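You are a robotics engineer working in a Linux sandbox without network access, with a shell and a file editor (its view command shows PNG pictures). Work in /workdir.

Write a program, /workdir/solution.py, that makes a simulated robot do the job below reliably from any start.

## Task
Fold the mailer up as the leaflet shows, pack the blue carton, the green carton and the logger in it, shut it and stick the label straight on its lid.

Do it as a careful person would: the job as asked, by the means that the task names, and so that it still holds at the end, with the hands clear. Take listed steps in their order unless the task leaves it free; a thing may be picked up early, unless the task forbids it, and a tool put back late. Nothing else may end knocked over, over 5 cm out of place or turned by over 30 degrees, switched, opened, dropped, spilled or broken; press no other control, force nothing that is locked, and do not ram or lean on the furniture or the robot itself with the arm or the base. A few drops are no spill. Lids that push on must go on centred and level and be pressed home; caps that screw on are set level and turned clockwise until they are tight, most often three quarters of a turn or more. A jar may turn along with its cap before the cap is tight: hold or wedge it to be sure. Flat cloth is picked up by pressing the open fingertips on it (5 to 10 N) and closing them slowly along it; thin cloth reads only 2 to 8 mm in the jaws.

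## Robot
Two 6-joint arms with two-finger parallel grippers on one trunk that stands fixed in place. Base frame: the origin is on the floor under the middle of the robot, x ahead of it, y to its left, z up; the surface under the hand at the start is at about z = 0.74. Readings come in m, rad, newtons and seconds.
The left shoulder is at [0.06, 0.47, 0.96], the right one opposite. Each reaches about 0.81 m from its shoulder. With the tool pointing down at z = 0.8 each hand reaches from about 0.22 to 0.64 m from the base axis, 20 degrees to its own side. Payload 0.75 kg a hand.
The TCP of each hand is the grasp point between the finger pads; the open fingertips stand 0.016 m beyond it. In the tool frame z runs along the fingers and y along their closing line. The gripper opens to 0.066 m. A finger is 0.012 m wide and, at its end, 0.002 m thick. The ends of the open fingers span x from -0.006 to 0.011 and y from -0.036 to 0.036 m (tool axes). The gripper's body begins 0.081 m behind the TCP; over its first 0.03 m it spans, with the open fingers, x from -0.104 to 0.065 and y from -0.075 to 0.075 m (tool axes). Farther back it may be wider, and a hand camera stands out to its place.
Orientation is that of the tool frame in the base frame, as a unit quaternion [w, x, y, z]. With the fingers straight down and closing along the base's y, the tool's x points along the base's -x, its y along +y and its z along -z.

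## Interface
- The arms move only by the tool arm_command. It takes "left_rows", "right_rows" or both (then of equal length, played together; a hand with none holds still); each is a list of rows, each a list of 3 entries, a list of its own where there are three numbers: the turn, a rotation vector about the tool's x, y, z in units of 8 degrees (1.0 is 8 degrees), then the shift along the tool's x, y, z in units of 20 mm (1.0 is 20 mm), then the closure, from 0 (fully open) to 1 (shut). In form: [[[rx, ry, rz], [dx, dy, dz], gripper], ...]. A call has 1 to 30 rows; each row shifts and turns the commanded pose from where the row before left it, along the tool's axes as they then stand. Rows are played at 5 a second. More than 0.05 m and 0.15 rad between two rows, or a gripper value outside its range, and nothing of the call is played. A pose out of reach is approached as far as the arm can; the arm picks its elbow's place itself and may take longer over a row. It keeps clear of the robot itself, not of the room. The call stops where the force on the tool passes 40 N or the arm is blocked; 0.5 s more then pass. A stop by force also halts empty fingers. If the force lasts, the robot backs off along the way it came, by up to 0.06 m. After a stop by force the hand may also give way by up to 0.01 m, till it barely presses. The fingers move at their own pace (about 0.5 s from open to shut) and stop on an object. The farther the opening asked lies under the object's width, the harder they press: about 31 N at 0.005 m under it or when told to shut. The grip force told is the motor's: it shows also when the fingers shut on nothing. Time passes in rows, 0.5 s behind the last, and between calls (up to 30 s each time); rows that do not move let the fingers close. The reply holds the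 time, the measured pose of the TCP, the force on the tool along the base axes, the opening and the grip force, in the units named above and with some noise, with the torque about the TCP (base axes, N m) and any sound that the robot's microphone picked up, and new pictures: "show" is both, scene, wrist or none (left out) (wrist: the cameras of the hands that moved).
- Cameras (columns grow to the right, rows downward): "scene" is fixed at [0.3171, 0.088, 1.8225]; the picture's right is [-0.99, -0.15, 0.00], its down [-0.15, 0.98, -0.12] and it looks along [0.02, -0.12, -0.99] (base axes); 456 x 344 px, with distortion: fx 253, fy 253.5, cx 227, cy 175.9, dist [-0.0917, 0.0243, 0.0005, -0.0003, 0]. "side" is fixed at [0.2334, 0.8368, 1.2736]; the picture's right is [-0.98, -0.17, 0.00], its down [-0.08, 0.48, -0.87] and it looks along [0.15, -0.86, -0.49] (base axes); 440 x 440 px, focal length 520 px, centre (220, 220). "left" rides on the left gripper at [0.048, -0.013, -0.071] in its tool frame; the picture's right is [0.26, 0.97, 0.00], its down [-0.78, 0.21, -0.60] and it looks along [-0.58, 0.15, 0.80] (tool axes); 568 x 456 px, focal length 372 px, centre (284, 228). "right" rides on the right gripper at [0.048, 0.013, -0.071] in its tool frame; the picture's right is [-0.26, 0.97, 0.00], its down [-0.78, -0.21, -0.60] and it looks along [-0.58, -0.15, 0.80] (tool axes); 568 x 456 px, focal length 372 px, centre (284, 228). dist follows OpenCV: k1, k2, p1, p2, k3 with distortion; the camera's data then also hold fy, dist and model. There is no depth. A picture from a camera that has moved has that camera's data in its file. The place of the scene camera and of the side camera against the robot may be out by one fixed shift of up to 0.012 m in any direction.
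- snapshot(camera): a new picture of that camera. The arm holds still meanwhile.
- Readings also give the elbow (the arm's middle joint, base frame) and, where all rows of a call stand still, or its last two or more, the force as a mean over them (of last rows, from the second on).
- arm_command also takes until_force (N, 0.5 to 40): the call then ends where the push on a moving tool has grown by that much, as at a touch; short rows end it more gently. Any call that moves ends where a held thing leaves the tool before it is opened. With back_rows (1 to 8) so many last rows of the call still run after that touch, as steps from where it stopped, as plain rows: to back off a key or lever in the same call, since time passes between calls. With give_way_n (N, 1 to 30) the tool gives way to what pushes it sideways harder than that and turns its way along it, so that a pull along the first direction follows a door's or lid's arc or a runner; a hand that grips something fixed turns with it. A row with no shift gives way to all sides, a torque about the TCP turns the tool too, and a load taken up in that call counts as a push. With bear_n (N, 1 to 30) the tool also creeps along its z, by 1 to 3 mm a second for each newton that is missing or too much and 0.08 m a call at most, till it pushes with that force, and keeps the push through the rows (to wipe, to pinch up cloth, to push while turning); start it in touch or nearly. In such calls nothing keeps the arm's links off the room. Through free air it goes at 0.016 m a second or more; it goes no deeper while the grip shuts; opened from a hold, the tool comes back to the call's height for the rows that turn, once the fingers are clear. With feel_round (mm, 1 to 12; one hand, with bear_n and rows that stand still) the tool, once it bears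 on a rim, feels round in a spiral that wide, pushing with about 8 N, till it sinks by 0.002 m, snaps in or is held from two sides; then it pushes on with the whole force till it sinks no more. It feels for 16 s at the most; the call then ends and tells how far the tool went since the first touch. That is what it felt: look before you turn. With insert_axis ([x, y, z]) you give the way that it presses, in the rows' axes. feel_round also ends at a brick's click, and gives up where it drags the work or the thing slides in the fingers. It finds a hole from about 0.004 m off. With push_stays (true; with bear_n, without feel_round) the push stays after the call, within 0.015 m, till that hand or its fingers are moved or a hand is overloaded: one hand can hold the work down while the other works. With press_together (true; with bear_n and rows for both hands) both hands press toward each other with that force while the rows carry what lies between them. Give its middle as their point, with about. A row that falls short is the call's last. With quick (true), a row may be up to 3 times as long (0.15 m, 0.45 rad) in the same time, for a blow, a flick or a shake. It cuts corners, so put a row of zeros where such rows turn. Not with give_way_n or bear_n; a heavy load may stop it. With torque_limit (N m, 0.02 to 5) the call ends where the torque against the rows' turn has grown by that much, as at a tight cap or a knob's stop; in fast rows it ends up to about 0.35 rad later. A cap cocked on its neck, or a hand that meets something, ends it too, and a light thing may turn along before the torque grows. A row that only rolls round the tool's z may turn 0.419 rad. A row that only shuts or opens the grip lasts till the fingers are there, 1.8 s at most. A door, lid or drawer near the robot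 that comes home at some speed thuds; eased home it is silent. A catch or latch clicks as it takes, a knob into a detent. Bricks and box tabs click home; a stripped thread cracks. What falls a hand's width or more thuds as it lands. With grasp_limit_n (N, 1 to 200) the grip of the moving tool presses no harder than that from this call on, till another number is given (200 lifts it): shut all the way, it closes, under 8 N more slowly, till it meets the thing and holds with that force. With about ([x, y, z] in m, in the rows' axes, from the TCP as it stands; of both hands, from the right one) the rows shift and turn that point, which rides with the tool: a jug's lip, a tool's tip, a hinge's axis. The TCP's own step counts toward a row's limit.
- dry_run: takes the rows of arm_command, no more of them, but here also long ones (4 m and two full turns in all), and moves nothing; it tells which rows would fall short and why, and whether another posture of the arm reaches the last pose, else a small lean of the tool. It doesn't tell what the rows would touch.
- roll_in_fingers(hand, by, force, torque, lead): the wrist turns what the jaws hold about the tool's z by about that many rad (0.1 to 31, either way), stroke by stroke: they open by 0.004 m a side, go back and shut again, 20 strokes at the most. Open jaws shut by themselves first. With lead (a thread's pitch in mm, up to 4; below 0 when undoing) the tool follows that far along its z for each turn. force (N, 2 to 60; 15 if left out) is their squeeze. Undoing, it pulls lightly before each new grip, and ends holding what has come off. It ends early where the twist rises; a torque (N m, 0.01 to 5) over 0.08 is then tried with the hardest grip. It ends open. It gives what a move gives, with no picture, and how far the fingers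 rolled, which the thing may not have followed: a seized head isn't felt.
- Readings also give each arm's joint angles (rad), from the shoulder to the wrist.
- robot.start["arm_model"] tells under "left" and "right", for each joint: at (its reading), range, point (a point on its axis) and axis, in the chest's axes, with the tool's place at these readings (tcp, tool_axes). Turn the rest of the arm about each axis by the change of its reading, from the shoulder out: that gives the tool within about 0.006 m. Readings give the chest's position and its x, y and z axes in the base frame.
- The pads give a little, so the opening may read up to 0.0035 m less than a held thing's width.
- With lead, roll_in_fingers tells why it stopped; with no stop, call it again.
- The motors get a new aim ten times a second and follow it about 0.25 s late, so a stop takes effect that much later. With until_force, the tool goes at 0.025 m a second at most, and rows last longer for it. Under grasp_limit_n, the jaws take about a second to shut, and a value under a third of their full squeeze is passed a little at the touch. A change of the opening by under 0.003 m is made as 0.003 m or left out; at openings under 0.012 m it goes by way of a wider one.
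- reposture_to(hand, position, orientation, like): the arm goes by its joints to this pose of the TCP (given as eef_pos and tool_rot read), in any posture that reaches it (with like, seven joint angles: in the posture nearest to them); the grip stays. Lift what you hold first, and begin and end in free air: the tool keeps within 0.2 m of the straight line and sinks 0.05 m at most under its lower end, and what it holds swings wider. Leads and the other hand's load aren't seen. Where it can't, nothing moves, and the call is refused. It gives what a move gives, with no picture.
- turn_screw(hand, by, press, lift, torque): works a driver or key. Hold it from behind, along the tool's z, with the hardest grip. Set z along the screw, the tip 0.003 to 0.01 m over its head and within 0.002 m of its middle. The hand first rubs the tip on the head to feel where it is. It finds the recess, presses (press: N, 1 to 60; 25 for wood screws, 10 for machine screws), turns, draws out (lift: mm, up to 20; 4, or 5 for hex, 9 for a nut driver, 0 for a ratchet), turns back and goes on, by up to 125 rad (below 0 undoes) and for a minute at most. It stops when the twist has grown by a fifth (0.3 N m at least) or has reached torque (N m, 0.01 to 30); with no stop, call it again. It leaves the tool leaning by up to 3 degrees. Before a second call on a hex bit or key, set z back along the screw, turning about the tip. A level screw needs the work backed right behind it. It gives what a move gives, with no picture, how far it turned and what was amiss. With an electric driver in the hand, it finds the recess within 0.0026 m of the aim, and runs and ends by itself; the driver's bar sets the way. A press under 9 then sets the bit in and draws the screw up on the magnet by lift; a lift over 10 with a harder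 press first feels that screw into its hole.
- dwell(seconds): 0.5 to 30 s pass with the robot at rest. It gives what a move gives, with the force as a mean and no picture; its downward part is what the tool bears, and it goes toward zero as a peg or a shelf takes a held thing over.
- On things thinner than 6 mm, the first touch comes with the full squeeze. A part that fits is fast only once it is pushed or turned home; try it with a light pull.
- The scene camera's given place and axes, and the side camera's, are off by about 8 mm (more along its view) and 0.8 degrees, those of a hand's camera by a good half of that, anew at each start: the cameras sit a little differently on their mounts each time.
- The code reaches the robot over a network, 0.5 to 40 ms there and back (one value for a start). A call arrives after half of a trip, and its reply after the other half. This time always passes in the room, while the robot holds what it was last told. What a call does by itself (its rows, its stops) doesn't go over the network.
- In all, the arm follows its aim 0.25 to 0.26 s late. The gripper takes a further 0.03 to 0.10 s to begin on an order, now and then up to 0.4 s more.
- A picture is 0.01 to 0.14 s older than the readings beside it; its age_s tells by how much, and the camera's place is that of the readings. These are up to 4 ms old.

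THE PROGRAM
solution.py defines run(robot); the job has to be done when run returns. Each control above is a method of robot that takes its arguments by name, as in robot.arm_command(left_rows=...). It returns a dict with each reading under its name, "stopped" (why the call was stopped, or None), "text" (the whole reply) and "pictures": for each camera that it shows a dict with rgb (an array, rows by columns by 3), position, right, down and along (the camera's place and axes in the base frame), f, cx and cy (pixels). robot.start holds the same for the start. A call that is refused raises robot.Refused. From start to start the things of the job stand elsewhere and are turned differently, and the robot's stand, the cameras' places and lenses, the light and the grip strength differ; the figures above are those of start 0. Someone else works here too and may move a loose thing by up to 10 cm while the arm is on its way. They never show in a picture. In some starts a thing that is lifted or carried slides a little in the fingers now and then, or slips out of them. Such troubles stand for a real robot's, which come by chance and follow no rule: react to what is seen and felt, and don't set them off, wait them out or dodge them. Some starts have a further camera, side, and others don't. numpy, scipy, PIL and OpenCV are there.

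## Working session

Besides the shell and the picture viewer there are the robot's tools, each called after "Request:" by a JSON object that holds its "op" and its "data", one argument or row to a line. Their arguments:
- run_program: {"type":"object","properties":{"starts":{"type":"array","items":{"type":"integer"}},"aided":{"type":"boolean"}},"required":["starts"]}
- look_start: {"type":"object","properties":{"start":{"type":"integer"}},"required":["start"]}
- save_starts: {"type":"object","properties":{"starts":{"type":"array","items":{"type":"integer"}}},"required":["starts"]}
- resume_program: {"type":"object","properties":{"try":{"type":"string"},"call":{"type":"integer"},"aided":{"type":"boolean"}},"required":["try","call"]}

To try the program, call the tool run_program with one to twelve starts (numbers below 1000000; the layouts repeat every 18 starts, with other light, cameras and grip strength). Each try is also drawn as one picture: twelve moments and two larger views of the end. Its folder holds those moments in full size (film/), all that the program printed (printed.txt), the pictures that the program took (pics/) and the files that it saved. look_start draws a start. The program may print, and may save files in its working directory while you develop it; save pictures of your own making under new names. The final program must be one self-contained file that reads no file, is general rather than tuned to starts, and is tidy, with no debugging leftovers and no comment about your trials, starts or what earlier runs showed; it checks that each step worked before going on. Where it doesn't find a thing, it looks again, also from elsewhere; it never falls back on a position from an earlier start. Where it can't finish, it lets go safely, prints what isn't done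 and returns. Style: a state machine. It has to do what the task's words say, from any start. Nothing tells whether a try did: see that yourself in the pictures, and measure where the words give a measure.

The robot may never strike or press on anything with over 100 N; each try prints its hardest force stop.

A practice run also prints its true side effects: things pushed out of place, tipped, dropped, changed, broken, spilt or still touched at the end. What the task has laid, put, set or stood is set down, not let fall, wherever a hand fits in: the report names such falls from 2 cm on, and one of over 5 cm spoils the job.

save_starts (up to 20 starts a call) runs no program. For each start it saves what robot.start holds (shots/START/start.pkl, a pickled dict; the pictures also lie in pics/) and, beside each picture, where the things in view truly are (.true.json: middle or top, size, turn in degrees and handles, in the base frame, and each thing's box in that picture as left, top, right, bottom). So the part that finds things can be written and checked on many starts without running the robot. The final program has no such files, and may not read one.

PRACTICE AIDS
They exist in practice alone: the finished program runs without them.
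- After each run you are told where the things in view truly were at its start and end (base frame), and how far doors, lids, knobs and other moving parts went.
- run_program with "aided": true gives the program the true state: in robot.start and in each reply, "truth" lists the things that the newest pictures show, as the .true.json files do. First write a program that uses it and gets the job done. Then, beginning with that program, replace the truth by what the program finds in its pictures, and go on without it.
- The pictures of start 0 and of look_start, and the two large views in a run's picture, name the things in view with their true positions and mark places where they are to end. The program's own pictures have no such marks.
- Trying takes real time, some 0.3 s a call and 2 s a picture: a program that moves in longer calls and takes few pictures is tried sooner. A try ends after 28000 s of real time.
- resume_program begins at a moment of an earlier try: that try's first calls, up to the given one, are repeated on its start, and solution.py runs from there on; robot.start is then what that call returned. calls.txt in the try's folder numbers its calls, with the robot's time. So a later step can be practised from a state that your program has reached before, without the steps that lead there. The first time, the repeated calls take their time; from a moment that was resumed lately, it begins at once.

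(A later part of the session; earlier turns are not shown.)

```bash
cd /workdir; cat dev/p6_run.py dev/p7_main.py
```

```text
# ---------------------------------------------------------------- packing and labelling

BERTHS = {'blue carton': 1, 'green carton': -1, 'logger': 0}     # left, right and between them
LABEL_AT = (1.3, -20, 57)
STIFF, BITE = 30, 14     # the label's end that stays straight, and how much of it the pads take
STATIONS = ((0.38, 0.35), (0.3, 0.46), (0.5, 0.42), (0.48, 0.18), (0.3, 0.18))     # where a hand's camera searches its side


def relative(thing, to):
    return Thing((thing.p - to.p) @ to.R, to.R.T @ thing.R)


def absolute(thing, to):
    return Thing(to.p + to.R @ thing.p, to.R @ thing.R)


def carrying(held, p, R, opening=0.0):
    """The hand's pose that brings a held thing to a position, in millimetres, and an orientation."""
    R = R @ held.R.T
    return Pose(mm(*p) - R @ held.p, R, opening / 1000)


def item_grip(size):
    """Where an item sits in the hand that takes it by its long sides, leaning back."""
    depth = 9 if size[2] < 19 else 11 if size[2] < 25 else 13
    return relative(Thing(np.zeros(3), np.eye(3)), reach_to('left', (0, 0, size[2] / 2 - depth), (0, 15, 180)))


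def label_tool(pitch, turn):
    """The hand's orientation to the label, with its pads pitched down and its fingers turned in the pads' plane."""
    pads = rot(Y, pitch)
    return frame(pads @ rot(Z, turn) @ X, -pads @ Z)


def pinch_label(label, pitch, turn, opening, back=0, up=0, ahead=0):
    """The hand astride the label's free end, its pads pitched down; as it closes, the lower pad rises and bends the end up."""
    pads, R = rot(Y, pitch), label_tool(pitch, turn)
    gap = max(opening - 2, 0)
    below = np.clip((pads @ [BITE, 0, gap])[2], 0, 7)
    c, s = cos_sin(max(0, pitch - np.degrees(np.arctan2(gap, BITE))))
    tip = mm(STIFF * (1 - c) - LABEL[0] / 2 + ahead, 0, STIFF * s - below + up) + pads @ mm(BITE, 0, 0)
    return Pose(label.p + label.R @ (tip - R @ mm(2.3, opening / 2, TIP * 1000 + back)), label.R @ R, opening / 1000)


class Packing(Folding):
    """The acts that fill and label the mailer."""

    def __init__(self, robot):
        super().__init__(robot)
        self.things, self.sizes = {}, dict(ITEMS, label=LABEL)
        self.grip = self.label_at = None

    def aim_camera(self, hand, target, distance, tilt):
        arm = self.arms[hand]
        R = reach_to(hand, (0, 0, 0), tilt).R
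        p = target - R @ (arm.mount[0] @ unit([0, -0.2, 1]) * distance + arm.mount[1])
        return Pose(arm.raised(p, R, 0.86), R, OPEN)

    def watch(self, hand, at, distance):
        """A pose in the mailer's frame from which the hand's camera looks at a point from the side."""
        R = reach_to(hand, at, (28, -16, 92)).R
        mount = self.arms[hand].mount
        return Pose(mm(*at) - R @ (mount[0] @ unit([0, -0.25, 1]) * distance + mount[1]), R, OPEN)

    def spot(self, name, picture):
        """Note where the label or an item lies, if the picture shows it."""
        found = find_label(picture) if name == 'label' else find_item(picture, name)
        if found:
            self.things[name], self.sizes[name] = found
        return bool(found)

    def search(self, name, hand):
        """Look for a thing where it was last seen, then all over this hand's side of the table, then over the other."""
        stations = [(hand, self.things[name].p)] if name in self.things else []
        stations += [(side, np.array([x, SIDE[side] * y, TABLE + 0.04])) for side in (hand, OTHER[hand]) for x, y in STATIONS]
        for side, target in stations:
            self.fly({side: self.aim_camera(side, target, 0.33, (-5, 0, 65)), OTHER[side]: aside(OTHER[side])})
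            if self.spot(name, self.look(side)):
                return
        raise Trouble(f'the {name} is nowhere to be seen')

    def nudge(self, name, by):
        """Press on an item and slide it away from the robot's stand."""
        hand, item = 'left', self.things[name]
        tools = [rot(Y, 8) @ frame(-Z, way) for way in (Y, -Y)]
        R = min(tools, key=lambda R: self.arms[hand].strain(item.p, R))

        def top(ahead, lift, push=NO_PUSH):
            return Pose(item.p + ahead * X + mm(0, 0, self.sizes[name][2] / 2 + lift) - R @ mm(2.3, 0, TIP * 1000), R, 0.02, push)

        self.fly({hand: top(0, 70)})
        self.drive({hand: [top(0, 10)]}, step=0.012)
        self.drive({hand: [top(0, 0), top(0, 0, -7 * Z), top(by, 0, 3 * X - 7 * Z), top(by, 0), top(by, 70)]}, step=0.004, touching=True)
        self.things[name] = item._replace(p=item.p + by * X)

    def fetch(self, name):
        """Hover over an item till it is seen to lie where it was expected, then grip it and lift it."""
        hand = 'left'

        def grips(lift, opening):
            item = self.things[name]
            return [carrying(item_grip(self.sizes[name]), 1000 * item.p + lift * Z, item.R @ rot(Z, half), opening) for half in (0, 180)]

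        def cramped(pose):
            return 0.008 - self.room.gap(hand_points(pose.opening) @ pose.R.T + pose.p, False).min()

        def grip(lift, opening):
            return min(grips(lift, opening), key=lambda pose: np.linalg.norm(pose.R - chosen.R))

        for _ in range(6):
            chosen = min(grips(0, 60), key=lambda pose: max(0, self.arms[hand].strain(pose.p, pose.R)) + 20 * max(0, cramped(pose)))
            self.fly({hand: grip(85, 66), OTHER[hand]: aside(OTHER[hand])})
            if not self.spot(name, self.look(hand)):
                self.search(name, hand)
            elif np.linalg.norm(grip(0, 60).p - chosen.p) < 0.012 and np.linalg.norm(grip(0, 60).R - chosen.R) < 0.3:
                if cramped(grip(0, 60)) <= 0:
                    break
                self.nudge(name, cramped(grip(0, 60)) + 0.012)
        else:
            raise Setback(f'the {name} cannot be gripped where it lies')
        width = self.sizes[name][1]
        self.drive({hand: [grip(30, width + 18)]})
        self.drive({hand: [grip(0, width + 18)]}, step=0.006)
        self.drive({hand: [grip(0, 0)]}, touching=True, rest=3)
        self.gauge(hand, width - 5, width + 2, f'the {name} is not between the fingers')
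        self.loads[hand] = grip(0, width)
        self.drive({hand: [grip(30, 0)]}, step=0.01)

    def sight_held(self, hand, name, held, camera, shifts, turns):
        """Where a carried thing sits in the hand."""
        tool, near = Thing(*self.arms[hand].pose()), camera == hand
        size = np.subtract(self.sizes[name], 1.3 * near)     # from so near, rounded edges make it look smaller
        thing, share = fit_box([self.look(camera)], name, size, absolute(held, tool), shifts, turns, (70, 40) * near + (24, 14, 8, 5, 3))
        if share < 0.3:
            self.put_back()
            raise Setback(f'the {name} is not seen to sit in the fingers')
        return relative(thing, tool)

    def pack(self, name):
        """Carry an item over and lower it to the floor; by a side wall the hand leans in, to keep its finger off the wall."""
        hand, side = 'left', BERTHS[name]
        if self.rehearsed is None and hand not in self.loads:
            self.fetch(name)
        _, width, height = self.sizes[name]
        held, R = item_grip(self.sizes[name]), rot(X, 12 * side)

        def at(lift, opening=0, u=1):
            return carrying(held, np.array([u, 33 * side or -2.5, CARD * 1000 + lift]) + R @ [0, side * width / 2, height / 2], R, opening)

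        self.hover({hand: at(95, u=-20), 'right': self.watch('right', (0, -20, 40), 0.38)})
        self.go(hand, [at(72)], step=0.012)
        self.gauge(hand, width - 5, width + 2, f'the {name} has slipped out of the fingers')
        if self.rehearsed is None:
            held = self.sight_held(hand, name, held, hand, (10, 1, 4), (0.5, 6, 1))
        self.go(hand, [at(66), at(36)], step=0.008)
        for lift in (22, 10, 0):
            self.work(hand, [at(lift)], step=0.003, rest=1)
            if self.rehearsed is None and self.arms[hand].pose()[0][2] > self.arms[hand].aimed()[0][2] + 0.006:
                lift += 5
                break
        self.work(hand, [at(lift), at(lift, width + 6)], rest=3)
        if self.rehearsed is None:
            del self.loads[hand]
        self.go(hand, [at(lift + 25, width + 6)], step=0.008)
        self.go(hand, [at(60, width + 6, -4), at(105, width + 6, -22)])

    def label_grip(self):
        """The flattest pitch of the pads, and their turn, with which the hand gets at the label."""
        def cost(grip):
            poses = [pinch_label(self.things['label'], *grip, *row) for row in rows]
            gap = min(self.room.gap(hand_points(pose.opening) @ pose.R.T + pose.p, False).min() for pose in poses)
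            strain = self.arms['right'].strain(np.array([pose.p for pose in poses]), np.array([pose.R for pose in poses])).max()
            return max(0.4, (0.014 - gap) / 0.01, strain) + grip[0] / 60 + abs(grip[1]) / 150

        rows = [(66, 30, up) for up in (45, 28, 12, 0)] + [(66,), (34,), (22,)] + [(0, 0, up) for up in range(0, 106, 21)]
        return min(((pitch, turn) for pitch in range(52, 73, 2) for turn in range(-30, 31, 5)), key=cost)

    def peel_label(self):
        """Pinch the label's free end and draw it off the feeder."""
        hand, ahead = 'right', (-1.5, 0.5, -3.5, 2, -1.5)[self.attempt]

        def pinch(opening, back=0, up=0):
            return pinch_label(self.things['label'], *self.grip, opening, back, up, ahead)

        for _ in range(4):
            before, self.grip = self.things['label'], self.label_grip()
            self.fly({hand: pinch(66, 30, 45), OTHER[hand]: aside(OTHER[hand])})
            if not self.spot('label', self.look(hand)):
                self.search('label', hand)
            elif np.linalg.norm(self.things['label'].p - before.p) < 0.012:
                break
        else:
            raise Setback('the label is not seen from close by')
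        self.drive({hand: [pinch(66, 30, 12)]}, step=0.012)
        self.spot('label', self.look(hand))
        self.drive({hand: [pinch(66, 30), pinch(66)]}, step=0.006)
        self.drive({hand: [pinch(opening) for opening in (*range(62, 5, -4), 0)]}, touching=True, rest=4)
        if self.arms[hand].width > 0.004:
            self.drive({hand: [pinch(opening) for opening in (22, 34, 66)] + [pinch(66, 30), pinch(66, 30, 45)]}, step=0.008, touching=True)
            raise Setback("the label's end has not come flat between the pads")
        self.loads[hand] = pinch(0)
        self.drive({hand: [pinch(0, 0, up) for up in (10, 25, 50, 105)]}, step=0.006, touching=True)

    def stick_label(self):
        """Set the label's far edge on the lid, lay the rest down, and draw the finger out from under it."""
        hand, other, pitch = 'right', 'left', 48
        (u, v, z), half, limp = LABEL_AT, LABEL[0] / 2, LABEL[0] - STIFF
        if self.rehearsed is None and hand not in self.loads:
            self.peel_label()
        tool = label_tool(pitch, self.grip[1])
        hanging = tool.T @ rot(Y, pitch + 5)
        held = Thing(mm(2.3, 0, TIP * 1000) + hanging @ mm(half - BITE, 0, 0), hanging)

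        def edge(lift, ahead=0, opening=0):
            slope = rot(Y, np.degrees(np.arcsin(-(tool @ held.R)[2, 0])))
            at = np.array([u + half + ahead, v, z + lift]) - half * slope @ X - opening / 2 * tool[:, 1]
            return carrying(held, at, slope, opening)

        def laid(height, back=0, opening=0):
            c, s = cos_sin(pitch + 6)
            return edge(height - limp * s, limp * c - np.sqrt((limp - 0.6) ** 2 - height ** 2) - back, opening)

        def press(lift):
            return reach_to(other, (u + 28, v, z + 1 + lift), (42, -18 + min(0, self.grip[1]) / 4, 60), 0)

        self.hover({hand: edge(30), other: self.watch(other, (u + 20, v, z + 15), 0.27)})
        for lift in (12, 5):
            if self.rehearsed is None:
                held = self.sight_held(hand, 'label', held, other, (6, 3, 1.5), (1.5, 2, 3))
            self.go(hand, [edge(lift)], step=0.006)
        self.work(hand, [edge(0)] + [laid(height) for height in (42, 34, 25, 16, 8, 1)], step=0.002)
        if self.rehearsed is None:
            del self.loads[hand]
        self.go(other, [press(60)])
        self.hold(other, press(0), 8)
        self.work(hand, [laid(1, 0, 14)], rest=2)
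        self.work(hand, [laid(0, 28, 14)], step=0.003)
        self.go(hand, [shifted(laid(0, 33, 14), 0, 0, 50)])
        self.release()

    def smooth_label(self, hand):
        """Press the label down all over."""
        u, v, _ = self.label_at

        def dab(across, opening, lift, force=0):
            at = (u, SIDE[hand] * (v + across), LABEL_AT[2] + 1.5 + lift)
            return reach_to(hand, at, (22, 0, 90), opening, 0, (0, 0, -force))

        self.hover({hand: dab(0, 12, 60)})
        for across, opening in ((0, 12), (0, 64), (-19, 64), (-19, 12), (19, 12), (19, 64)):
            self.go(hand, [dab(across, opening, 8)], rest=1)
            self.work(hand, [dab(across, opening, *row) for row in ((0, 0), (0, 7), (0, 7), (0, 0), (8, 0))], step=0.004)
        self.go(hand, [dab(19, 64, 60)])
        self.smoothed = self.rehearsed is None

    def put_back(self):
        """Set whatever a hand carries down where it was taken."""
        for hand, pose in list(self.loads.items()):
            self.fly({hand: shifted(pose, 0, 0, 60)})
            self.drive({hand: [shifted(pose, 0, 0, 2)._replace(opening=0.0)]}, step=0.006, touching=True)
            opened = shifted(pose, 0, 0, 2)._replace(opening=pose.opening + 0.016)
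            del self.loads[hand]
            self.drive({hand: [opened] * 3 + [shifted(opened, 0, 0, 70)]}, step=0.012, touching=True)


# ---------------------------------------------------------------- the job

State = namedtuple('State', 'name acts done outcomes tries later', defaults=[[{}], 4, None])
SURVEY = ((60, 90, 0.30, (0, 0, 0)), (30, 110, 0.24, (10, -20, -35)), (70, 60, 0.30, (18, -8, 80)),
          (40, 60, 0.25, (45, -25, 0)), (20, 100, 0.24, (5, -20, 115)))


class Job(Packing):
    """The states of the job, and the looking that tells whether each is reached."""

    def __init__(self, robot):
        super().__init__(robot)
        self.pictures, self.smoothed = [], False

    def find_blank(self):
        """Look for the flat blank from above, with the hands drawn back, or else spread wide."""
        for goal in (aside, lambda hand: shifted(aside(hand), 100, 300 * SIDE[hand], 0)):
            self.fly({hand: goal(hand) for hand in HANDS})
            picture = self.look('scene')
            place, score = find_flat_blank(picture)
            if score > 0.5:
                return place, picture
        raise Setback('the flat mailer is not to be seen')

    def calibrate_on_blank(self):
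        """Calibrate the arms and the cameras on pictures of the blank, and return these."""
        place, picture = self.find_blank()
        pictures = [picture] + [self.look(name) for name in self.fixed if name != 'scene']
        for hand in HANDS:
            for u, v, distance, tilt in SURVEY:
                target = placed(reach_to(hand, (u, v, -16), (0, 0, 0)), place).p
                self.fly({hand: self.aim_camera(hand, target, distance + 0.02 * self.attempt, tilt)})
                pictures.append(self.look(hand))
            self.fly({hand: aside(hand)})
        if apart(place, self.find_blank()[0]) > 0.012:
            raise Setback('the mailer has moved')
        self.place = calibrate(self, pictures, place)
        self.pictures = pictures + [dict(prepare(self.robot.start['pictures'][name]), name=name) for name in self.fixed]
        for picture in self.pictures:
            picture['pose'] = self.fixed.get(picture['name']) or self.arms[picture['name']].camera(picture['q'])

    def survey(self):
        """Find the mailer, the items and the label, and map what stands on the table."""
        if self.place is None:
            self.calibrate_on_blank()
        for name in (*ITEMS, 'label'):
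            self.search(name, 'right' if name == 'label' else 'left')
        self.room = Room(self.arms, find_taken(self.pictures, self.things['green carton']), self.things['label'])
        self.grip = self.label_grip()

    def inspect(self, outcomes=({},)):
        """Measure the mailer's place and creases; where the pictures do not bear the result out, look again from elsewhere."""
        for distance, tilt in ((0.36, (11, 5, 65)), (0.44, (0, 0, 40)), (0.42, (5, -8, 100))):
            targets = {hand: reach_to(hand, (20, 70 if self.angles[hand + ' outer'] < 60 else 25, 20), (0, 0, 0)) for hand in HANDS}
            self.fly({hand: self.aim_camera(hand, placed(targets[hand], self.place).p, distance, tilt) for hand in HANDS})
            self.pictures = [self.look(name) for name in (*HANDS, 'scene')]
            place, angles, wrong = find_mailer(self.pictures, self.place, self.angles, outcomes)
            moved, self.place = apart(place, self.place), place
            if wrong < 0.2 and moved < 0.05:
                self.angles = angles
                return
        raise Trouble('the mailer does not look as it should')

    def confirm(self, hands):
        """Whether the mailer seems to lie where it was last seen."""
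        pictures = [self.look(name) for name in (*hands, 'scene')[:2]]
        place, _, poses = fit_mailer(pictures, self.place, self.angles, [], (20, 12, 6, 3))
        return apart(place, self.place) < 0.006 and mismatch(pictures, poses, self.angles) < 0.3

    def end_walls(self, hand):
        """The angles of the front and the back wall, as one hand sees them while the other holds them."""
        self.fly({hand: self.aim_camera(hand, origin(self.place) + mm(0, 0, 20), 0.36, (11, 5, 65))})
        pictures = [self.look(hand), self.look('scene')]
        poses = [seen_from(self.place, picture['pose']) for picture in pictures]
        guesses = [{**self.angles, 'front': a, 'back': b} for a in range(72, 93, 4) for b in range(72, 93, 4)]
        angles = fit_mailer(pictures, self.place, max(guesses, key=partial(likeness, pictures, poses)), ['front', 'back', 'lid'], (12, 6, 3, 3))[1]
        return np.array([angles['front'], angles['back']])

    def edge_height(self, name):
        R, t = panel_poses(self.angles)[name]
        return 1000 * (BLANK[name][3] @ R.T + t)[:, 2].max() - CARD * 500

    def packed(self, name):
        return not self.loads and shows_inside(self.pictures[:2], self.place, name)

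    def labelled(self):
        """Whether the label lies on the lid, straight and within its edges."""
        mailer = Thing(origin(self.place), rot(Z, self.place[2]))
        label, share = fit_box(self.pictures[:2], 'label', LABEL, absolute(Thing(mm(*LABEL_AT), np.eye(3)), mailer), (10, 10, 1), (0, 0, 6))
        label = relative(label, mailer)
        self.label_at = 1000 * label.p
        return share > 0.45 and abs(label.R[1, 0]) < 0.14 and abs(label.p[0]) < 0.015

    def states(self):
        def bend(title, acts, name, least, expected):
            """The more often a crease has been worked, the less is asked of it."""
            outcomes = [{name: angle} for angle in (expected, *range(0, 118 if expected > 78 else 93, 6))]
            return State(title, acts, lambda: self.angles[name] >= least - 2 * self.attempt, outcomes)

        def pry(title, acts, name):
            return bend(title, acts, name, 0, 15)._replace(done=lambda: self.edge_height(name) >= (11 if name == 'front' else 7), tries=7)

        def either(act, *arguments):
            return [partial(act, *arguments, hand) for hand in HANDS]

        def roll(hand, first):
            upright = {'front': 88, 'back': 86, hand + ' outer': 90, hand + ' top': 84, hand + ' inner': 96,
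                       **{f'{side} {wall} ear': 104 if first and side != hand else 90 for side in HANDS for wall in ('front', 'back')}}
            sprung = [{hand + ' outer': a, hand + ' top': b, hand + ' inner': b + 14} for a in range(30, 91, 10) for b in range(0, 64, 7)]
            return [State(f'roll the {hand} inner wall in', [partial(self.roll_side, hand)], partial(self.rolled, hand), [upright] + sprung, 6),
                    State(f'lock the {hand} side wall', [partial(self.lock_side, hand)], lambda: self.clicks >= 2 or self.attempt > 2)]

        bent = [{'tuck': 52, 'lid': -10}] + [{'lid': a, 'tuck': b} for a in range(-24, 25, 8) for b in range(10, 91, 10)]
        shut = [{'lid': 90, 'tuck': 88, 'left wing': 89, 'right wing': 89}]
        shut += [{'lid': a, 'tuck': b} for a in range(-20, 76, 7) for b in (55, 70, 85)]
        return [
            State('survey the table', [self.survey], lambda: self.room is not None),
            *(pry(f'pry the {hand} side flap', [partial(self.pry, (0, 210.6), (0, 1), 36, 10, 18, 0, hand)], hand + ' inner') for hand in HANDS),
            pry('pry the front wall', either(self.pry, (-108.8, 75), (-1, 0), 38, 10, 18, 0), 'front'),
            bend('raise the front wall', either(self.raise_front), 'front', 68, 76),
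            pry('pry the tuck flap', either(self.pry, (263, 40), (1, 0), 25, 11, 24, 3), 'tuck'),
            bend('raise the back wall', either(self.raise_back), 'back', 68, 77),
            *(bend(f'fold the {hand} {wall} ear in', [partial(self.fold_ear, wall, hand)], f'{hand} {wall} ear', 70, 79)
              for hand in HANDS for wall in ('back', 'front')),
            *(bend(f'raise the {hand} side wall', [partial(self.raise_side, hand)], hand + ' outer', 28, 43) for hand in HANDS[::-1]),
            *roll('left', True), *roll('right', False),
            *(State(f'pack the {name}', [partial(self.pack, name)], partial(self.packed, name), tries=5) for name in ITEMS),
            *(bend(f'fold the {hand} wing in', [partial(self.fold_wing, hand)], hand + ' wing', 76, 85) for hand in HANDS),
            bend('bend the tuck flap', either(self.fold_tuck), 'tuck', 42, 52)._replace(outcomes=bent),
            State('shut the lid', either(self.shut_lid), lambda: self.angles['lid'] > 85, shut, later=self.stick_label),
            State('stick the label on', [self.stick_label], self.labelled, tries=5),
            State('smooth the label', either(self.smooth_label), lambda: self.labelled() and self.smoothed, tries=2)]

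    def achieve(self, state):
        """Act and look, till the state's goal is seen to hold."""
        self.attempt = 0
        while not state.done():
            if self.attempt == state.tries:
                raise Trouble(f'it did not work in {state.tries} attempts')
            outcomes = [{}, *state.outcomes]
            try:
                (self.bring(state.acts, state.later) if self.room else state.acts[0])()
                outcomes = state.outcomes
            except Setback as setback:
                print(f'{state.name}: {setback}')
                self.back_off()
            if self.room:
                self.inspect(outcomes)
            self.attempt += 1

    def work_through(self):
        """Go through the states in order; return the names of those that are not done."""
        states = self.states()
        for k, state in enumerate(states):
            try:
                self.achieve(state)
            except (Trouble, Setback) as trouble:
                print(f'could not {state.name}: {trouble}')
                return [state.name for state in states[k:]]
        return []

    def finish(self):
        """Let go of everything and draw the hands back."""
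        for step in (self.back_off, self.put_back, lambda: self.fly({hand: aside(hand) for hand in HANDS})):
            try:
                step()
            except Setback as trouble:
                print(f'while drawing back: {trouble}')


def run(robot):
    job = Job(robot)
    undone = job.work_through()
    job.finish()
    print('not done: ' + '; '.join(undone) if undone else 'the mailer is folded, packed, shut and labelled')
```

```bash
cd /workdir; cat dev/p1_base.py dev/p2_arm.py
```

```text
import re
from collections import namedtuple
from functools import partial

import cv2
import numpy as np
from scipy.optimize import least_squares
from scipy.spatial.transform import Rotation

HANDS = ('left', 'right')
SIDE = {'left': 1, 'right': -1}
OTHER = {'left': 'right', 'right': 'left'}
X, Y, Z = np.eye(3)
DOWN = np.diag([-1.0, 1.0, -1.0])
TABLE = 0.74
CARD = 0.0028
OPEN = 0.066
TIP = 0.016
CELL = 0.005
FIRST_CELL = np.array([0.15, -0.6])

ITEMS = {'blue carton': (92, 44, 30), 'green carton': (82, 40, 20), 'logger': (70, 36, 18)}     # sizes in mm
BOARD = (130, 230, 8)
LABEL = (90, 60, 0.1)
FEEDER, FEEDER_AT = (118, 120, 75), (38, 0, -37.5)     # its middle as seen from the label

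Thing = namedtuple('Thing', 'p R')


class Setback(Exception):
    """An attempt at a step has to be broken off."""


class Trouble(Exception):
    """A step did not work and cannot be mended."""


# ---------------------------------------------------------------- geometry

def unit(v):
    v = np.asarray(v, float)
    return v / np.linalg.norm(v)


def from_rotvec(v):
    return cv2.Rodrigues(np.asarray(v, float))[0]


def to_rotvec(R):
    return Rotation.from_matrix(R).as_rotvec()


def from_quat(q):
    return Rotation.from_quat([q[1], q[2], q[3], q[0]]).as_matrix()


def rot(axis, degrees):
    return from_rotvec(unit(axis) * np.radians(degrees))


def frame(z, y):
    """Tool orientation with the fingers along z and the closing line as near to y as it can be."""
    z = unit(z)
    y = unit(np.asarray(y, float) - z * np.dot(y, z))
    return np.column_stack([np.cross(y, z), y, z])


def wrap(degrees, period=360.0):
    return (degrees + period / 2) % period - period / 2


def mm(*values):
    return np.array(values, float) / 1000


def cos_sin(degrees):
    return np.cos(np.radians(degrees)), np.sin(np.radians(degrees))


def origin(place):
    """The point on the table under a place, which is (x, y, yaw in degrees)."""
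    return np.array([place[0], place[1], TABLE])


def apart(a, b):
    """How far the mailer's walls move between two places."""
    return np.hypot(*(a - b)[:2]) + 0.1 * np.radians(abs(a[2] - b[2]))


def sample(image, pixels, outside=None, interpolation=cv2.INTER_LINEAR):
    shape = pixels.shape[:-1]
    grid = pixels.reshape(-1, shape[-1], 2).astype(np.float32)
    border = dict(borderMode=cv2.BORDER_REPLICATE) if outside is None else dict(borderValue=outside)
    return cv2.remap(image, grid[..., 0], grid[..., 1], interpolation, **border).reshape(*shape, *image.shape[2:])


# ---------------------------------------------------------------- the blank

def make_blank():
    """Each panel's parent, a point and the axis of its crease, and its outline on the flat blank.

    The mailer's frame has u toward the lid, v to the left and its origin under the middle of the floor.
    """
    def mirrored(half):
        return half + [(u, -v) for u, v in reversed(half)]

    panels = {
        'floor': (None, (0, 0), (0, 1), mirrored([(-54, 95.8), (54, 95.8)])),
        'front': ('floor', (-54, 0), (0, 1),
                  mirrored([(-54, 92.4), (-108.8, 92.4), (-108.8, 12), (-101, 8.5), (-98, 3)])),
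        'back': ('floor', (54, 0), (0, -1), mirrored([(54, 92.4), (108.9, 92.4)])),
        'lid': ('back', (108.9, 0), (0, -1), mirrored([(108.9, 84.4), (214.3, 84.4)])),
        'tuck': ('lid', (214.3, 0), (0, -1),
                 mirrored([(214.3, 80), (240, 80), (249, 78), (256, 73), (261, 66), (263, 58)]))}
    ear = [(56.8, 92.4), (56.8, 138), (61, 142), (91, 142), (105.3, 118), (107, 92.4)]
    wing = [(112, 84.4), (114, 93), (121, 104), (137, 119), (156.5, 130), (191, 130), (207, 84.4)]
    inner = [(51, 157.4), (48.5, 210.6), (38, 210.6), (36.5, 213.4), (20, 213.4), (18.5, 210.6)]
    for side, s in SIDE.items():
        for name, parent, v, outline in (
                ('back ear', 'back', 92.4, ear),
                ('front ear', 'front', 92.4, [(-u, v) for u, v in ear]),
                ('wing', 'lid', 84.4, wing),
                ('outer', 'floor', 95.8, [(-55, 95.8), (55, 95.8), (55, 150.8), (-55, 150.8)]),
                ('top', side + ' outer', 150.8, [(-51, 150.8), (51, 150.8), (51, 157.4), (-51, 157.4)]),
                ('inner', side + ' top', 157.4, inner + [(-u, v) for u, v in reversed(inner)])):
            panels[side + ' ' + name] = (parent, (0, s * v), (s, 0), [(u, s * v) for u, v in outline])
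    half = CARD * 500
    return {name: (parent, mm(*point, half), np.array([*axis, 0.0]), np.array([mm(u, v, half) for u, v in outline]))
            for name, (parent, point, axis, outline) in panels.items()}


BLANK = make_blank()


def panel_poses(angles):
    """Turn and shift that take each panel from the flat blank to its place, for crease angles in degrees."""
    poses = {'floor': (np.eye(3), np.zeros(3))}
    for name, (parent, point, axis, _) in BLANK.items():
        if parent:
            R, t = poses[parent]
            fold = from_rotvec(axis * np.radians(angles.get(name, 0.0)))
            poses[name] = (R @ fold, t + R @ (point - fold @ point))
    return poses


def rolled(angles, hand):
    return angles[hand + ' outer'] > 80 and angles[hand + ' top'] + angles[hand + ' inner'] > 165


def owner(points):
    """The number of the panel that covers each point of the flat blank, or -1."""
    return sample(OWNERS, (points[..., None, :2] + 0.3) * 2000, -1, cv2.INTER_NEAREST)[..., 0]


def make_edges(step=0.005):
    """A map of the flat blank, and points round each panel: its number, place, outward direction, and whether it is a cut."""
    owners, edges = np.full((1200, 1200), -1, np.float32), []
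    for k, (_, _, _, outline) in enumerate(BLANK.values()):
        cv2.fillPoly(owners, [np.round((outline[:, :2] + 0.3) * 2000).astype(np.int32)], k)
        ahead = np.roll(outline, -1, 0)
        sense = np.sign(np.cross(outline, ahead)[:, 2].sum())
        for a, b in zip(outline, ahead):
            count = max(1, round(np.linalg.norm(b - a) / step))
            edges += [(k, a + (b - a) * (i + 0.5) / count, np.cross(unit(b - a), Z) * sense) for i in range(count)]
    return owners, *map(np.array, zip(*edges))


OWNERS, EDGE_PANELS, EDGE_POINTS, EDGE_OUTWARD = make_edges()
EDGE_CUT = owner(EDGE_POINTS + 0.0009 * EDGE_OUTWARD) < 0


def folded(angles, panels=EDGE_PANELS, points=EDGE_POINTS):
    """Where points of the flat blank are on the folded mailer."""
    R, t = map(np.array, zip(*panel_poses(angles).values()))
    return (R[panels] @ points[..., None])[..., 0] + t[panels]


# ---------------------------------------------------------------- the arms

JOINTS = [0, 1, 3, 4, 5, 6]
FRICTION = mm(2.2, 1.5, 7.2, 1.8, 2.8, 1.8)     # rad by which a joint trails its command
LOADED = mm(0.0, 1.65, 0.0, 0.0, 0.0, 0.0)      # more of that for each N m of the arm's weight
SAG = mm(0.0, 2.2, 2.0, 4.0, 2.5, 1.0)          # rad by which a joint yields to each N m of that weight
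STIFFNESS = np.array([80.0, 250, 200, 70, 60, 12])     # N m for each rad
PLAY = np.radians([0.03, 0.03, 0.03, 0.12, 0.12, 0.2])     # what the calibration leaves unexplained
NO_PUSH = np.zeros(3)

Pose = namedtuple('Pose', 'p R opening push', defaults=[NO_PUSH])


class Arm:
    """Kinematics of one arm, its calibration, and an estimate of the command that it holds."""

    def __init__(self, start, hand):
        model, chest = start['arm_model'][hand], np.array(start['chest position'])
        self.hand = hand
        self.at = np.array(model['at'])[JOINTS]
        self.range = np.array(model['range'])[JOINTS]
        self.points = np.array(model['point'])[JOINTS] + chest
        self.axes = np.array([unit(model['axis'][i]) for i in JOINTS])
        self.tcp = np.array(model['tcp']) + chest
        self.tool = Rotation.from_matrix(np.array(model['tool_axes']).T).as_matrix()
        self.offset, self.shift = np.zeros(6), np.zeros(3)
        along = unit([-0.578, SIDE[hand] * 0.153, 0.8016])
        right = unit(np.cross(along, Z))
        self.mount = (np.column_stack([right, np.cross(along, right), along]), mm(48, -SIDE[hand] * 12.7, -72))
        self.read(start)
        self.restart()
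        self.opening = self.width

    def chain(self, q):
        R, t, points, axes = np.eye(3), np.zeros(3), [], []
        for point, axis, angle in zip(self.points, self.axes, q - self.at):
            points.append(R @ point + t)
            axes.append(R @ axis)
            turn = from_rotvec(axis * angle)
            t = t + R @ (point - turn @ point)
            R = R @ turn
        return R @ self.tcp + t, R @ self.tool, np.array(points), np.array(axes)

    def solve(self, p, R, q):
        """Joint angles near q that give the pose, and by how much they miss it."""
        for _ in range(60):
            p0, R0, points, axes = self.chain(q)
            error = np.r_[p - p0, 0.2 * to_rotvec(R @ R0.T)]
            if np.linalg.norm(error) < 2e-5:
                break
            J = np.vstack([np.cross(axes, p0 - points).T, 0.2 * axes.T])
            step = J.T @ np.linalg.solve(J @ J.T + 1e-5 * np.eye(6), error)
            q = np.clip(q + step * min(1.0, 0.3 / np.abs(step).max()), self.range[:, 0], self.range[:, 1])
        return q, np.linalg.norm(error)

    def posture(self, p, R):
        """Joint angles, elbow up, for any number of poses, and the distance from the shoulder to the wrist."""
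        upper, lower, hand = 0.3059, 0.3, 0.2
        reach = p - hand * R[..., 2] - self.points[1]
        span = np.linalg.norm(reach, axis=-1)
        level = np.hypot(reach[..., 0], reach[..., 1])
        out = reach * [1, 1, 0] / level[..., None]
        rise = np.arctan2(reach[..., 2], level) + np.arccos(np.clip((upper ** 2 + span ** 2 - lower ** 2) / (2 * upper * span), -1, 1))
        bend = np.arccos(np.clip((span ** 2 - upper ** 2 - lower ** 2) / (2 * upper * lower), -1, 1))
        forearm = out * np.cos(rise - bend)[..., None] + Z * np.sin(rise - bend)[..., None]
        axis = np.cross(forearm, R[..., 2])

        def turn(a, b, about):
            return -SIDE[self.hand] * np.arctan2((np.cross(a, b) * about).sum(-1), (a * b).sum(-1))

        return np.stack([turn(X, out, Z), 1.3734 - rise, bend + 0.1974, turn(np.cross(Z, out), axis, forearm),
                         np.arccos((forearm * R[..., 2]).sum(-1)), turn(axis, R[..., 1], R[..., 2])], -1), span

    def strain(self, p, R):
        """How near poses are to what the arm can do: under 0 is at ease, 1 is at a limit."""
        q, span = self.posture(p, R)
        return np.max([(span - 0.568) / 0.022, (0.19 - span) / 0.04, (0.42 - q[..., 4]) / 0.16, (q[..., 4] - 2.0) / 0.15,
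                       (np.abs(q[..., 3]) - 2.5) / 0.35, (np.abs(q[..., 5]) - 2.75) / 0.2], 0)

    def raised(self, p, R, height):
        """The position lifted to the height, and drawn toward the shoulder as far as that takes."""
        p = np.array([p[0], p[1], max(p[2], height)])
        while self.posture(p, R)[1] > 0.58:
            p -= 0.003 * unit((p - 0.2 * R[:, 2] - self.points[1]) * [1, 1, 0])
        return p

    def softness(self, q):
        """How far each joint sags, and how far it trails."""
        p, R, points, axes = self.chain(q)
        weights = ((1, 7.8, (points[1] + 2 * points[2]) / 3), (2, 7.4, (points[2] + points[4]) / 2),
                   (5, 8.8, 0.6 * points[4] + 0.4 * p - 0.01 * R[:, 0]))
        load = sum(w * np.cross(axes, c - points)[:, 2] * (np.arange(6) <= last) for last, w, c in weights)
        return SAG * load, FRICTION + LOADED * np.abs(load)

    def restart(self):
        """After a stop, the command lies where the arm is."""
        self.aim, self.wound, self.command = self.q, self.q, self.q + self.softness(self.q)[0]
        self.lean, self.push, self.trust, self.planted = np.zeros(6), NO_PUSH, 0, False

    def read(self, reply):
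        hand = self.hand
        self.q = self.solve(reply[hand + '_eef_pos'] + self.shift, from_quat(reply[hand + '_tool_rot']),
                            np.array(reply[hand + '_joint angles'])[JOINTS])[0]
        self.width = reply[hand + '_gripper_width']
        self.force = np.array(reply[hand + '_wrist_force'])

    def adjust(self, offset, shift, mount):
        """Take over a calibration: the joints' offsets, a shift of the whole arm and the camera's mount."""
        self.offset, self.mount = offset, mount
        self.shift, self.points, self.tcp = self.shift + shift, self.points + shift, self.tcp + shift

    def pose(self):
        """Where the tool truly is."""
        return self.chain(self.q + self.offset)[:2]

    def aimed(self):
        """Where the tool was last sent."""
        return self.chain(self.aim + self.offset)[:2]

    def burden(self):
        """The force that the tool exerts beyond its planned push, to judge by how far it lags."""
        p, R, points, axes = self.chain(self.aim + self.offset)
        J = np.cross(axes, p + TIP * R[:, 2] - points).T
        return np.linalg.solve(J / STIFFNESS @ J.T, J @ (self.aim - self.q))

    def camera(self, q):
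        p, R = self.chain(q + self.offset)[:2]
        return R @ self.mount[0], p + R @ self.mount[1]

    def settle(self, before):
        """After a move through free air, the joints' friction tells where the command must lie."""
        sag, friction = self.softness(self.q)
        self.trust += 1
        lag = self.command - sag - self.q
        sliding = (np.abs(self.q - before) > 0.002) & (np.abs(self.lean) > 0.9)
        lag += max(0.3, 1 / self.trust) * (np.where(sliding, self.lean * friction, np.clip(lag, -friction, friction)) - lag)
        self.command = self.q + sag + lag

    def rows(self, poses):
        """Rows that take the true tool through the poses, led ahead by the joints' friction, sag and push."""
        q, wound, lean, command, rows, plan = self.aim, self.wound, self.lean, self.command, [], []
        p0, R0 = self.chain(command)[:2]
        for p, R, opening, push in poses:
            q, miss = self.solve(p, R, q + self.offset)
            if miss > 0.002:
                raise Setback(f'the {self.hand} hand cannot reach {np.round(p, 3)}')
            points, axes = self.chain(q)[2:]
            q = q - self.offset
            goal = q + np.cross(axes, p + TIP * R[:, 2] - points) @ push / STIFFNESS
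            wound, lean = goal, lean if self.planted else np.clip(lean + (goal - wound) / 0.0008, -1, 1)
            sag, friction = self.softness(q)
            ahead = wound + lean * friction + sag
            p1, R1 = self.chain(ahead)[:2]
            excess = max(1.0, np.linalg.norm(p1 - p0) / 0.046, np.linalg.norm(to_rotvec(R0.T @ R1)) / 0.14)
            command = command + (ahead - command) / excess
            p1, R1 = self.chain(command)[:2]
            rows.append([(to_rotvec(R0.T @ R1) / np.radians(8)).tolist(), (R0.T @ (p1 - p0) / 0.02).tolist(),
                         float(np.clip(1 - opening / OPEN, 0, 1))])
            plan.append((q, wound, command, lean, push))
            p0, R0 = p1, R1
        return rows, plan


class Body:
    """Both arms and the cameras."""

    def __init__(self, robot):
        self.robot = robot
        self.arms = {hand: Arm(robot.start, hand) for hand in HANDS}
        self.fixed = {name: camera_pose(picture) for name, picture in robot.start['pictures'].items()
                      if name not in HANDS}
        self.reply, self.clicks = robot.start, 0
        self.loads = {}     # for a hand that carries something, the pose in which it took it

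    def listen(self, reply):
        self.clicks += sum(line.count('click') for line in reply.get('text', '').splitlines() if line.startswith('heard'))
        return reply

    def take(self, reply):
        self.reply = self.listen(reply)
        for arm in self.arms.values():
            arm.read(reply)

    def move(self, ways, step=0.025, turn=0.11, touching=False, rest=0, **options):
        """Take the hands, in step, through their waypoints: position, orientation, opening and, if any, push."""
        poses = {hand: [] for hand in ways}
        now = {hand: (*self.arms[hand].aimed(), self.arms[hand].opening, self.arms[hand].push) for hand in ways}
        for k in range(max(len(way) for way in ways.values())):
            goal = {hand: [a if b is None else b for a, b in zip(now[hand], (*way[min(k, len(way) - 1)], NO_PUSH))]
                    for hand, way in ways.items()}
            turns = {hand: to_rotvec(goal[hand][1] @ now[hand][1].T) for hand in ways}
            count = max(1, *(int(np.ceil(max(np.linalg.norm(goal[hand][0] - now[hand][0]) / step,
                                             np.linalg.norm(goal[hand][3] - now[hand][3]) / 4,
                                             np.linalg.norm(turns[hand]) / turn) - 0.1)) for hand in ways))
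            for hand in ways:
                (p0, R0, w0, f0), (p1, _, w1, f1) = now[hand], goal[hand]
                poses[hand] += [(p0 + (p1 - p0) * t, from_rotvec(turns[hand] * t) @ R0, w0 + (w1 - w0) * t, f0 + (f1 - f0) * t)
                                for t in np.arange(1, count + 1) / count]
            now = goal
        return self.play({hand: way + way[-1:] * rest for hand, way in poses.items()}, touching, options)

    def travel(self, goals, height):
        """Take the hands up to the height, over to their goals by the joints, and down."""
        ways = {}
        for hand, goal in goals.items():
            arm = self.arms[hand]
            p, R = arm.aimed()
            start = arm.solve(arm.raised(p, R, height), R, arm.aim + arm.offset)[0]
            above = arm.raised(goal.p, goal.R, height)
            end = arm.solve(above, goal.R, arm.posture(above, goal.R)[0])[0]
            way = [arm.chain(start + (end - start) * t)[:2] for t in np.linspace(0, 1, 9)]
            ways[hand] = [Pose(arm.raised(p, R, height - 0.01), R, arm.opening if k == 0 else goal.opening)
                          for k, (p, R) in enumerate(way)] + [goal]
        return self.move(ways, step=0.03, turn=0.12)

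    def play(self, poses, touching, options):
        """Send one row for each pose; go on where a call only ended because a flap gave way between the jaws."""
        while poses:
            plans = {hand: self.arms[hand].rows(way[:30]) for hand, way in poses.items()}
            before = {hand: self.arms[hand].q for hand in poses}
            try:
                self.take(self.robot.arm_command(**{hand + '_rows': plan[0] for hand, plan in plans.items()}, show='none', **options))
            except self.robot.Refused as refusal:
                raise Setback(f'a move was refused: {refusal}')
            stopped = self.reply['stopped']
            done = min(30, *(len(way) for way in poses.values()))
            gave = re.search(r'row (\d+).*held thing left', self.reply['text']) if touching or not self.loads else None
            if gave:
                done = min(done, int(gave[1]))
            for hand, way in poses.items():
                arm = self.arms[hand]
                arm.aim, arm.wound, arm.command, arm.lean, arm.push = plans[hand][1][done - 1]
                arm.last, arm.opening = way[done - 1], way[done - 1][2]
            if stopped or 'out of reach' in self.reply['text']:
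                pressing = {hand: [arm.last] * 2 for hand, arm in self.arms.items() if arm.planted}
                for hand in HANDS if stopped else poses:
                    self.arms[hand].restart()
                if not gave or (pressing and not self.play(pressing, False, {})):
                    return False
                for hand in pressing:
                    self.arms[hand].planted = True
                done -= done > 1
            elif not touching and done == max(len(way) for way in poses.values()):
                for hand in poses:
                    if not self.arms[hand].push.any():
                        self.arms[hand].settle(before[hand])
            poses = {hand: way[done:] for hand, way in poses.items() if way[done:]}
        return True

    def look(self, name):
        """A new picture, with the camera's calibrated pose."""
        picture = prepare(self.listen(self.robot.snapshot(camera=name))['pictures'][name])
        picture['name'] = name
        if name in HANDS:
            picture['q'] = self.arms[name].q
        picture['pose'] = self.arms[name].camera(picture['q']) if name in HANDS else self.fixed[name]
        return picture
```

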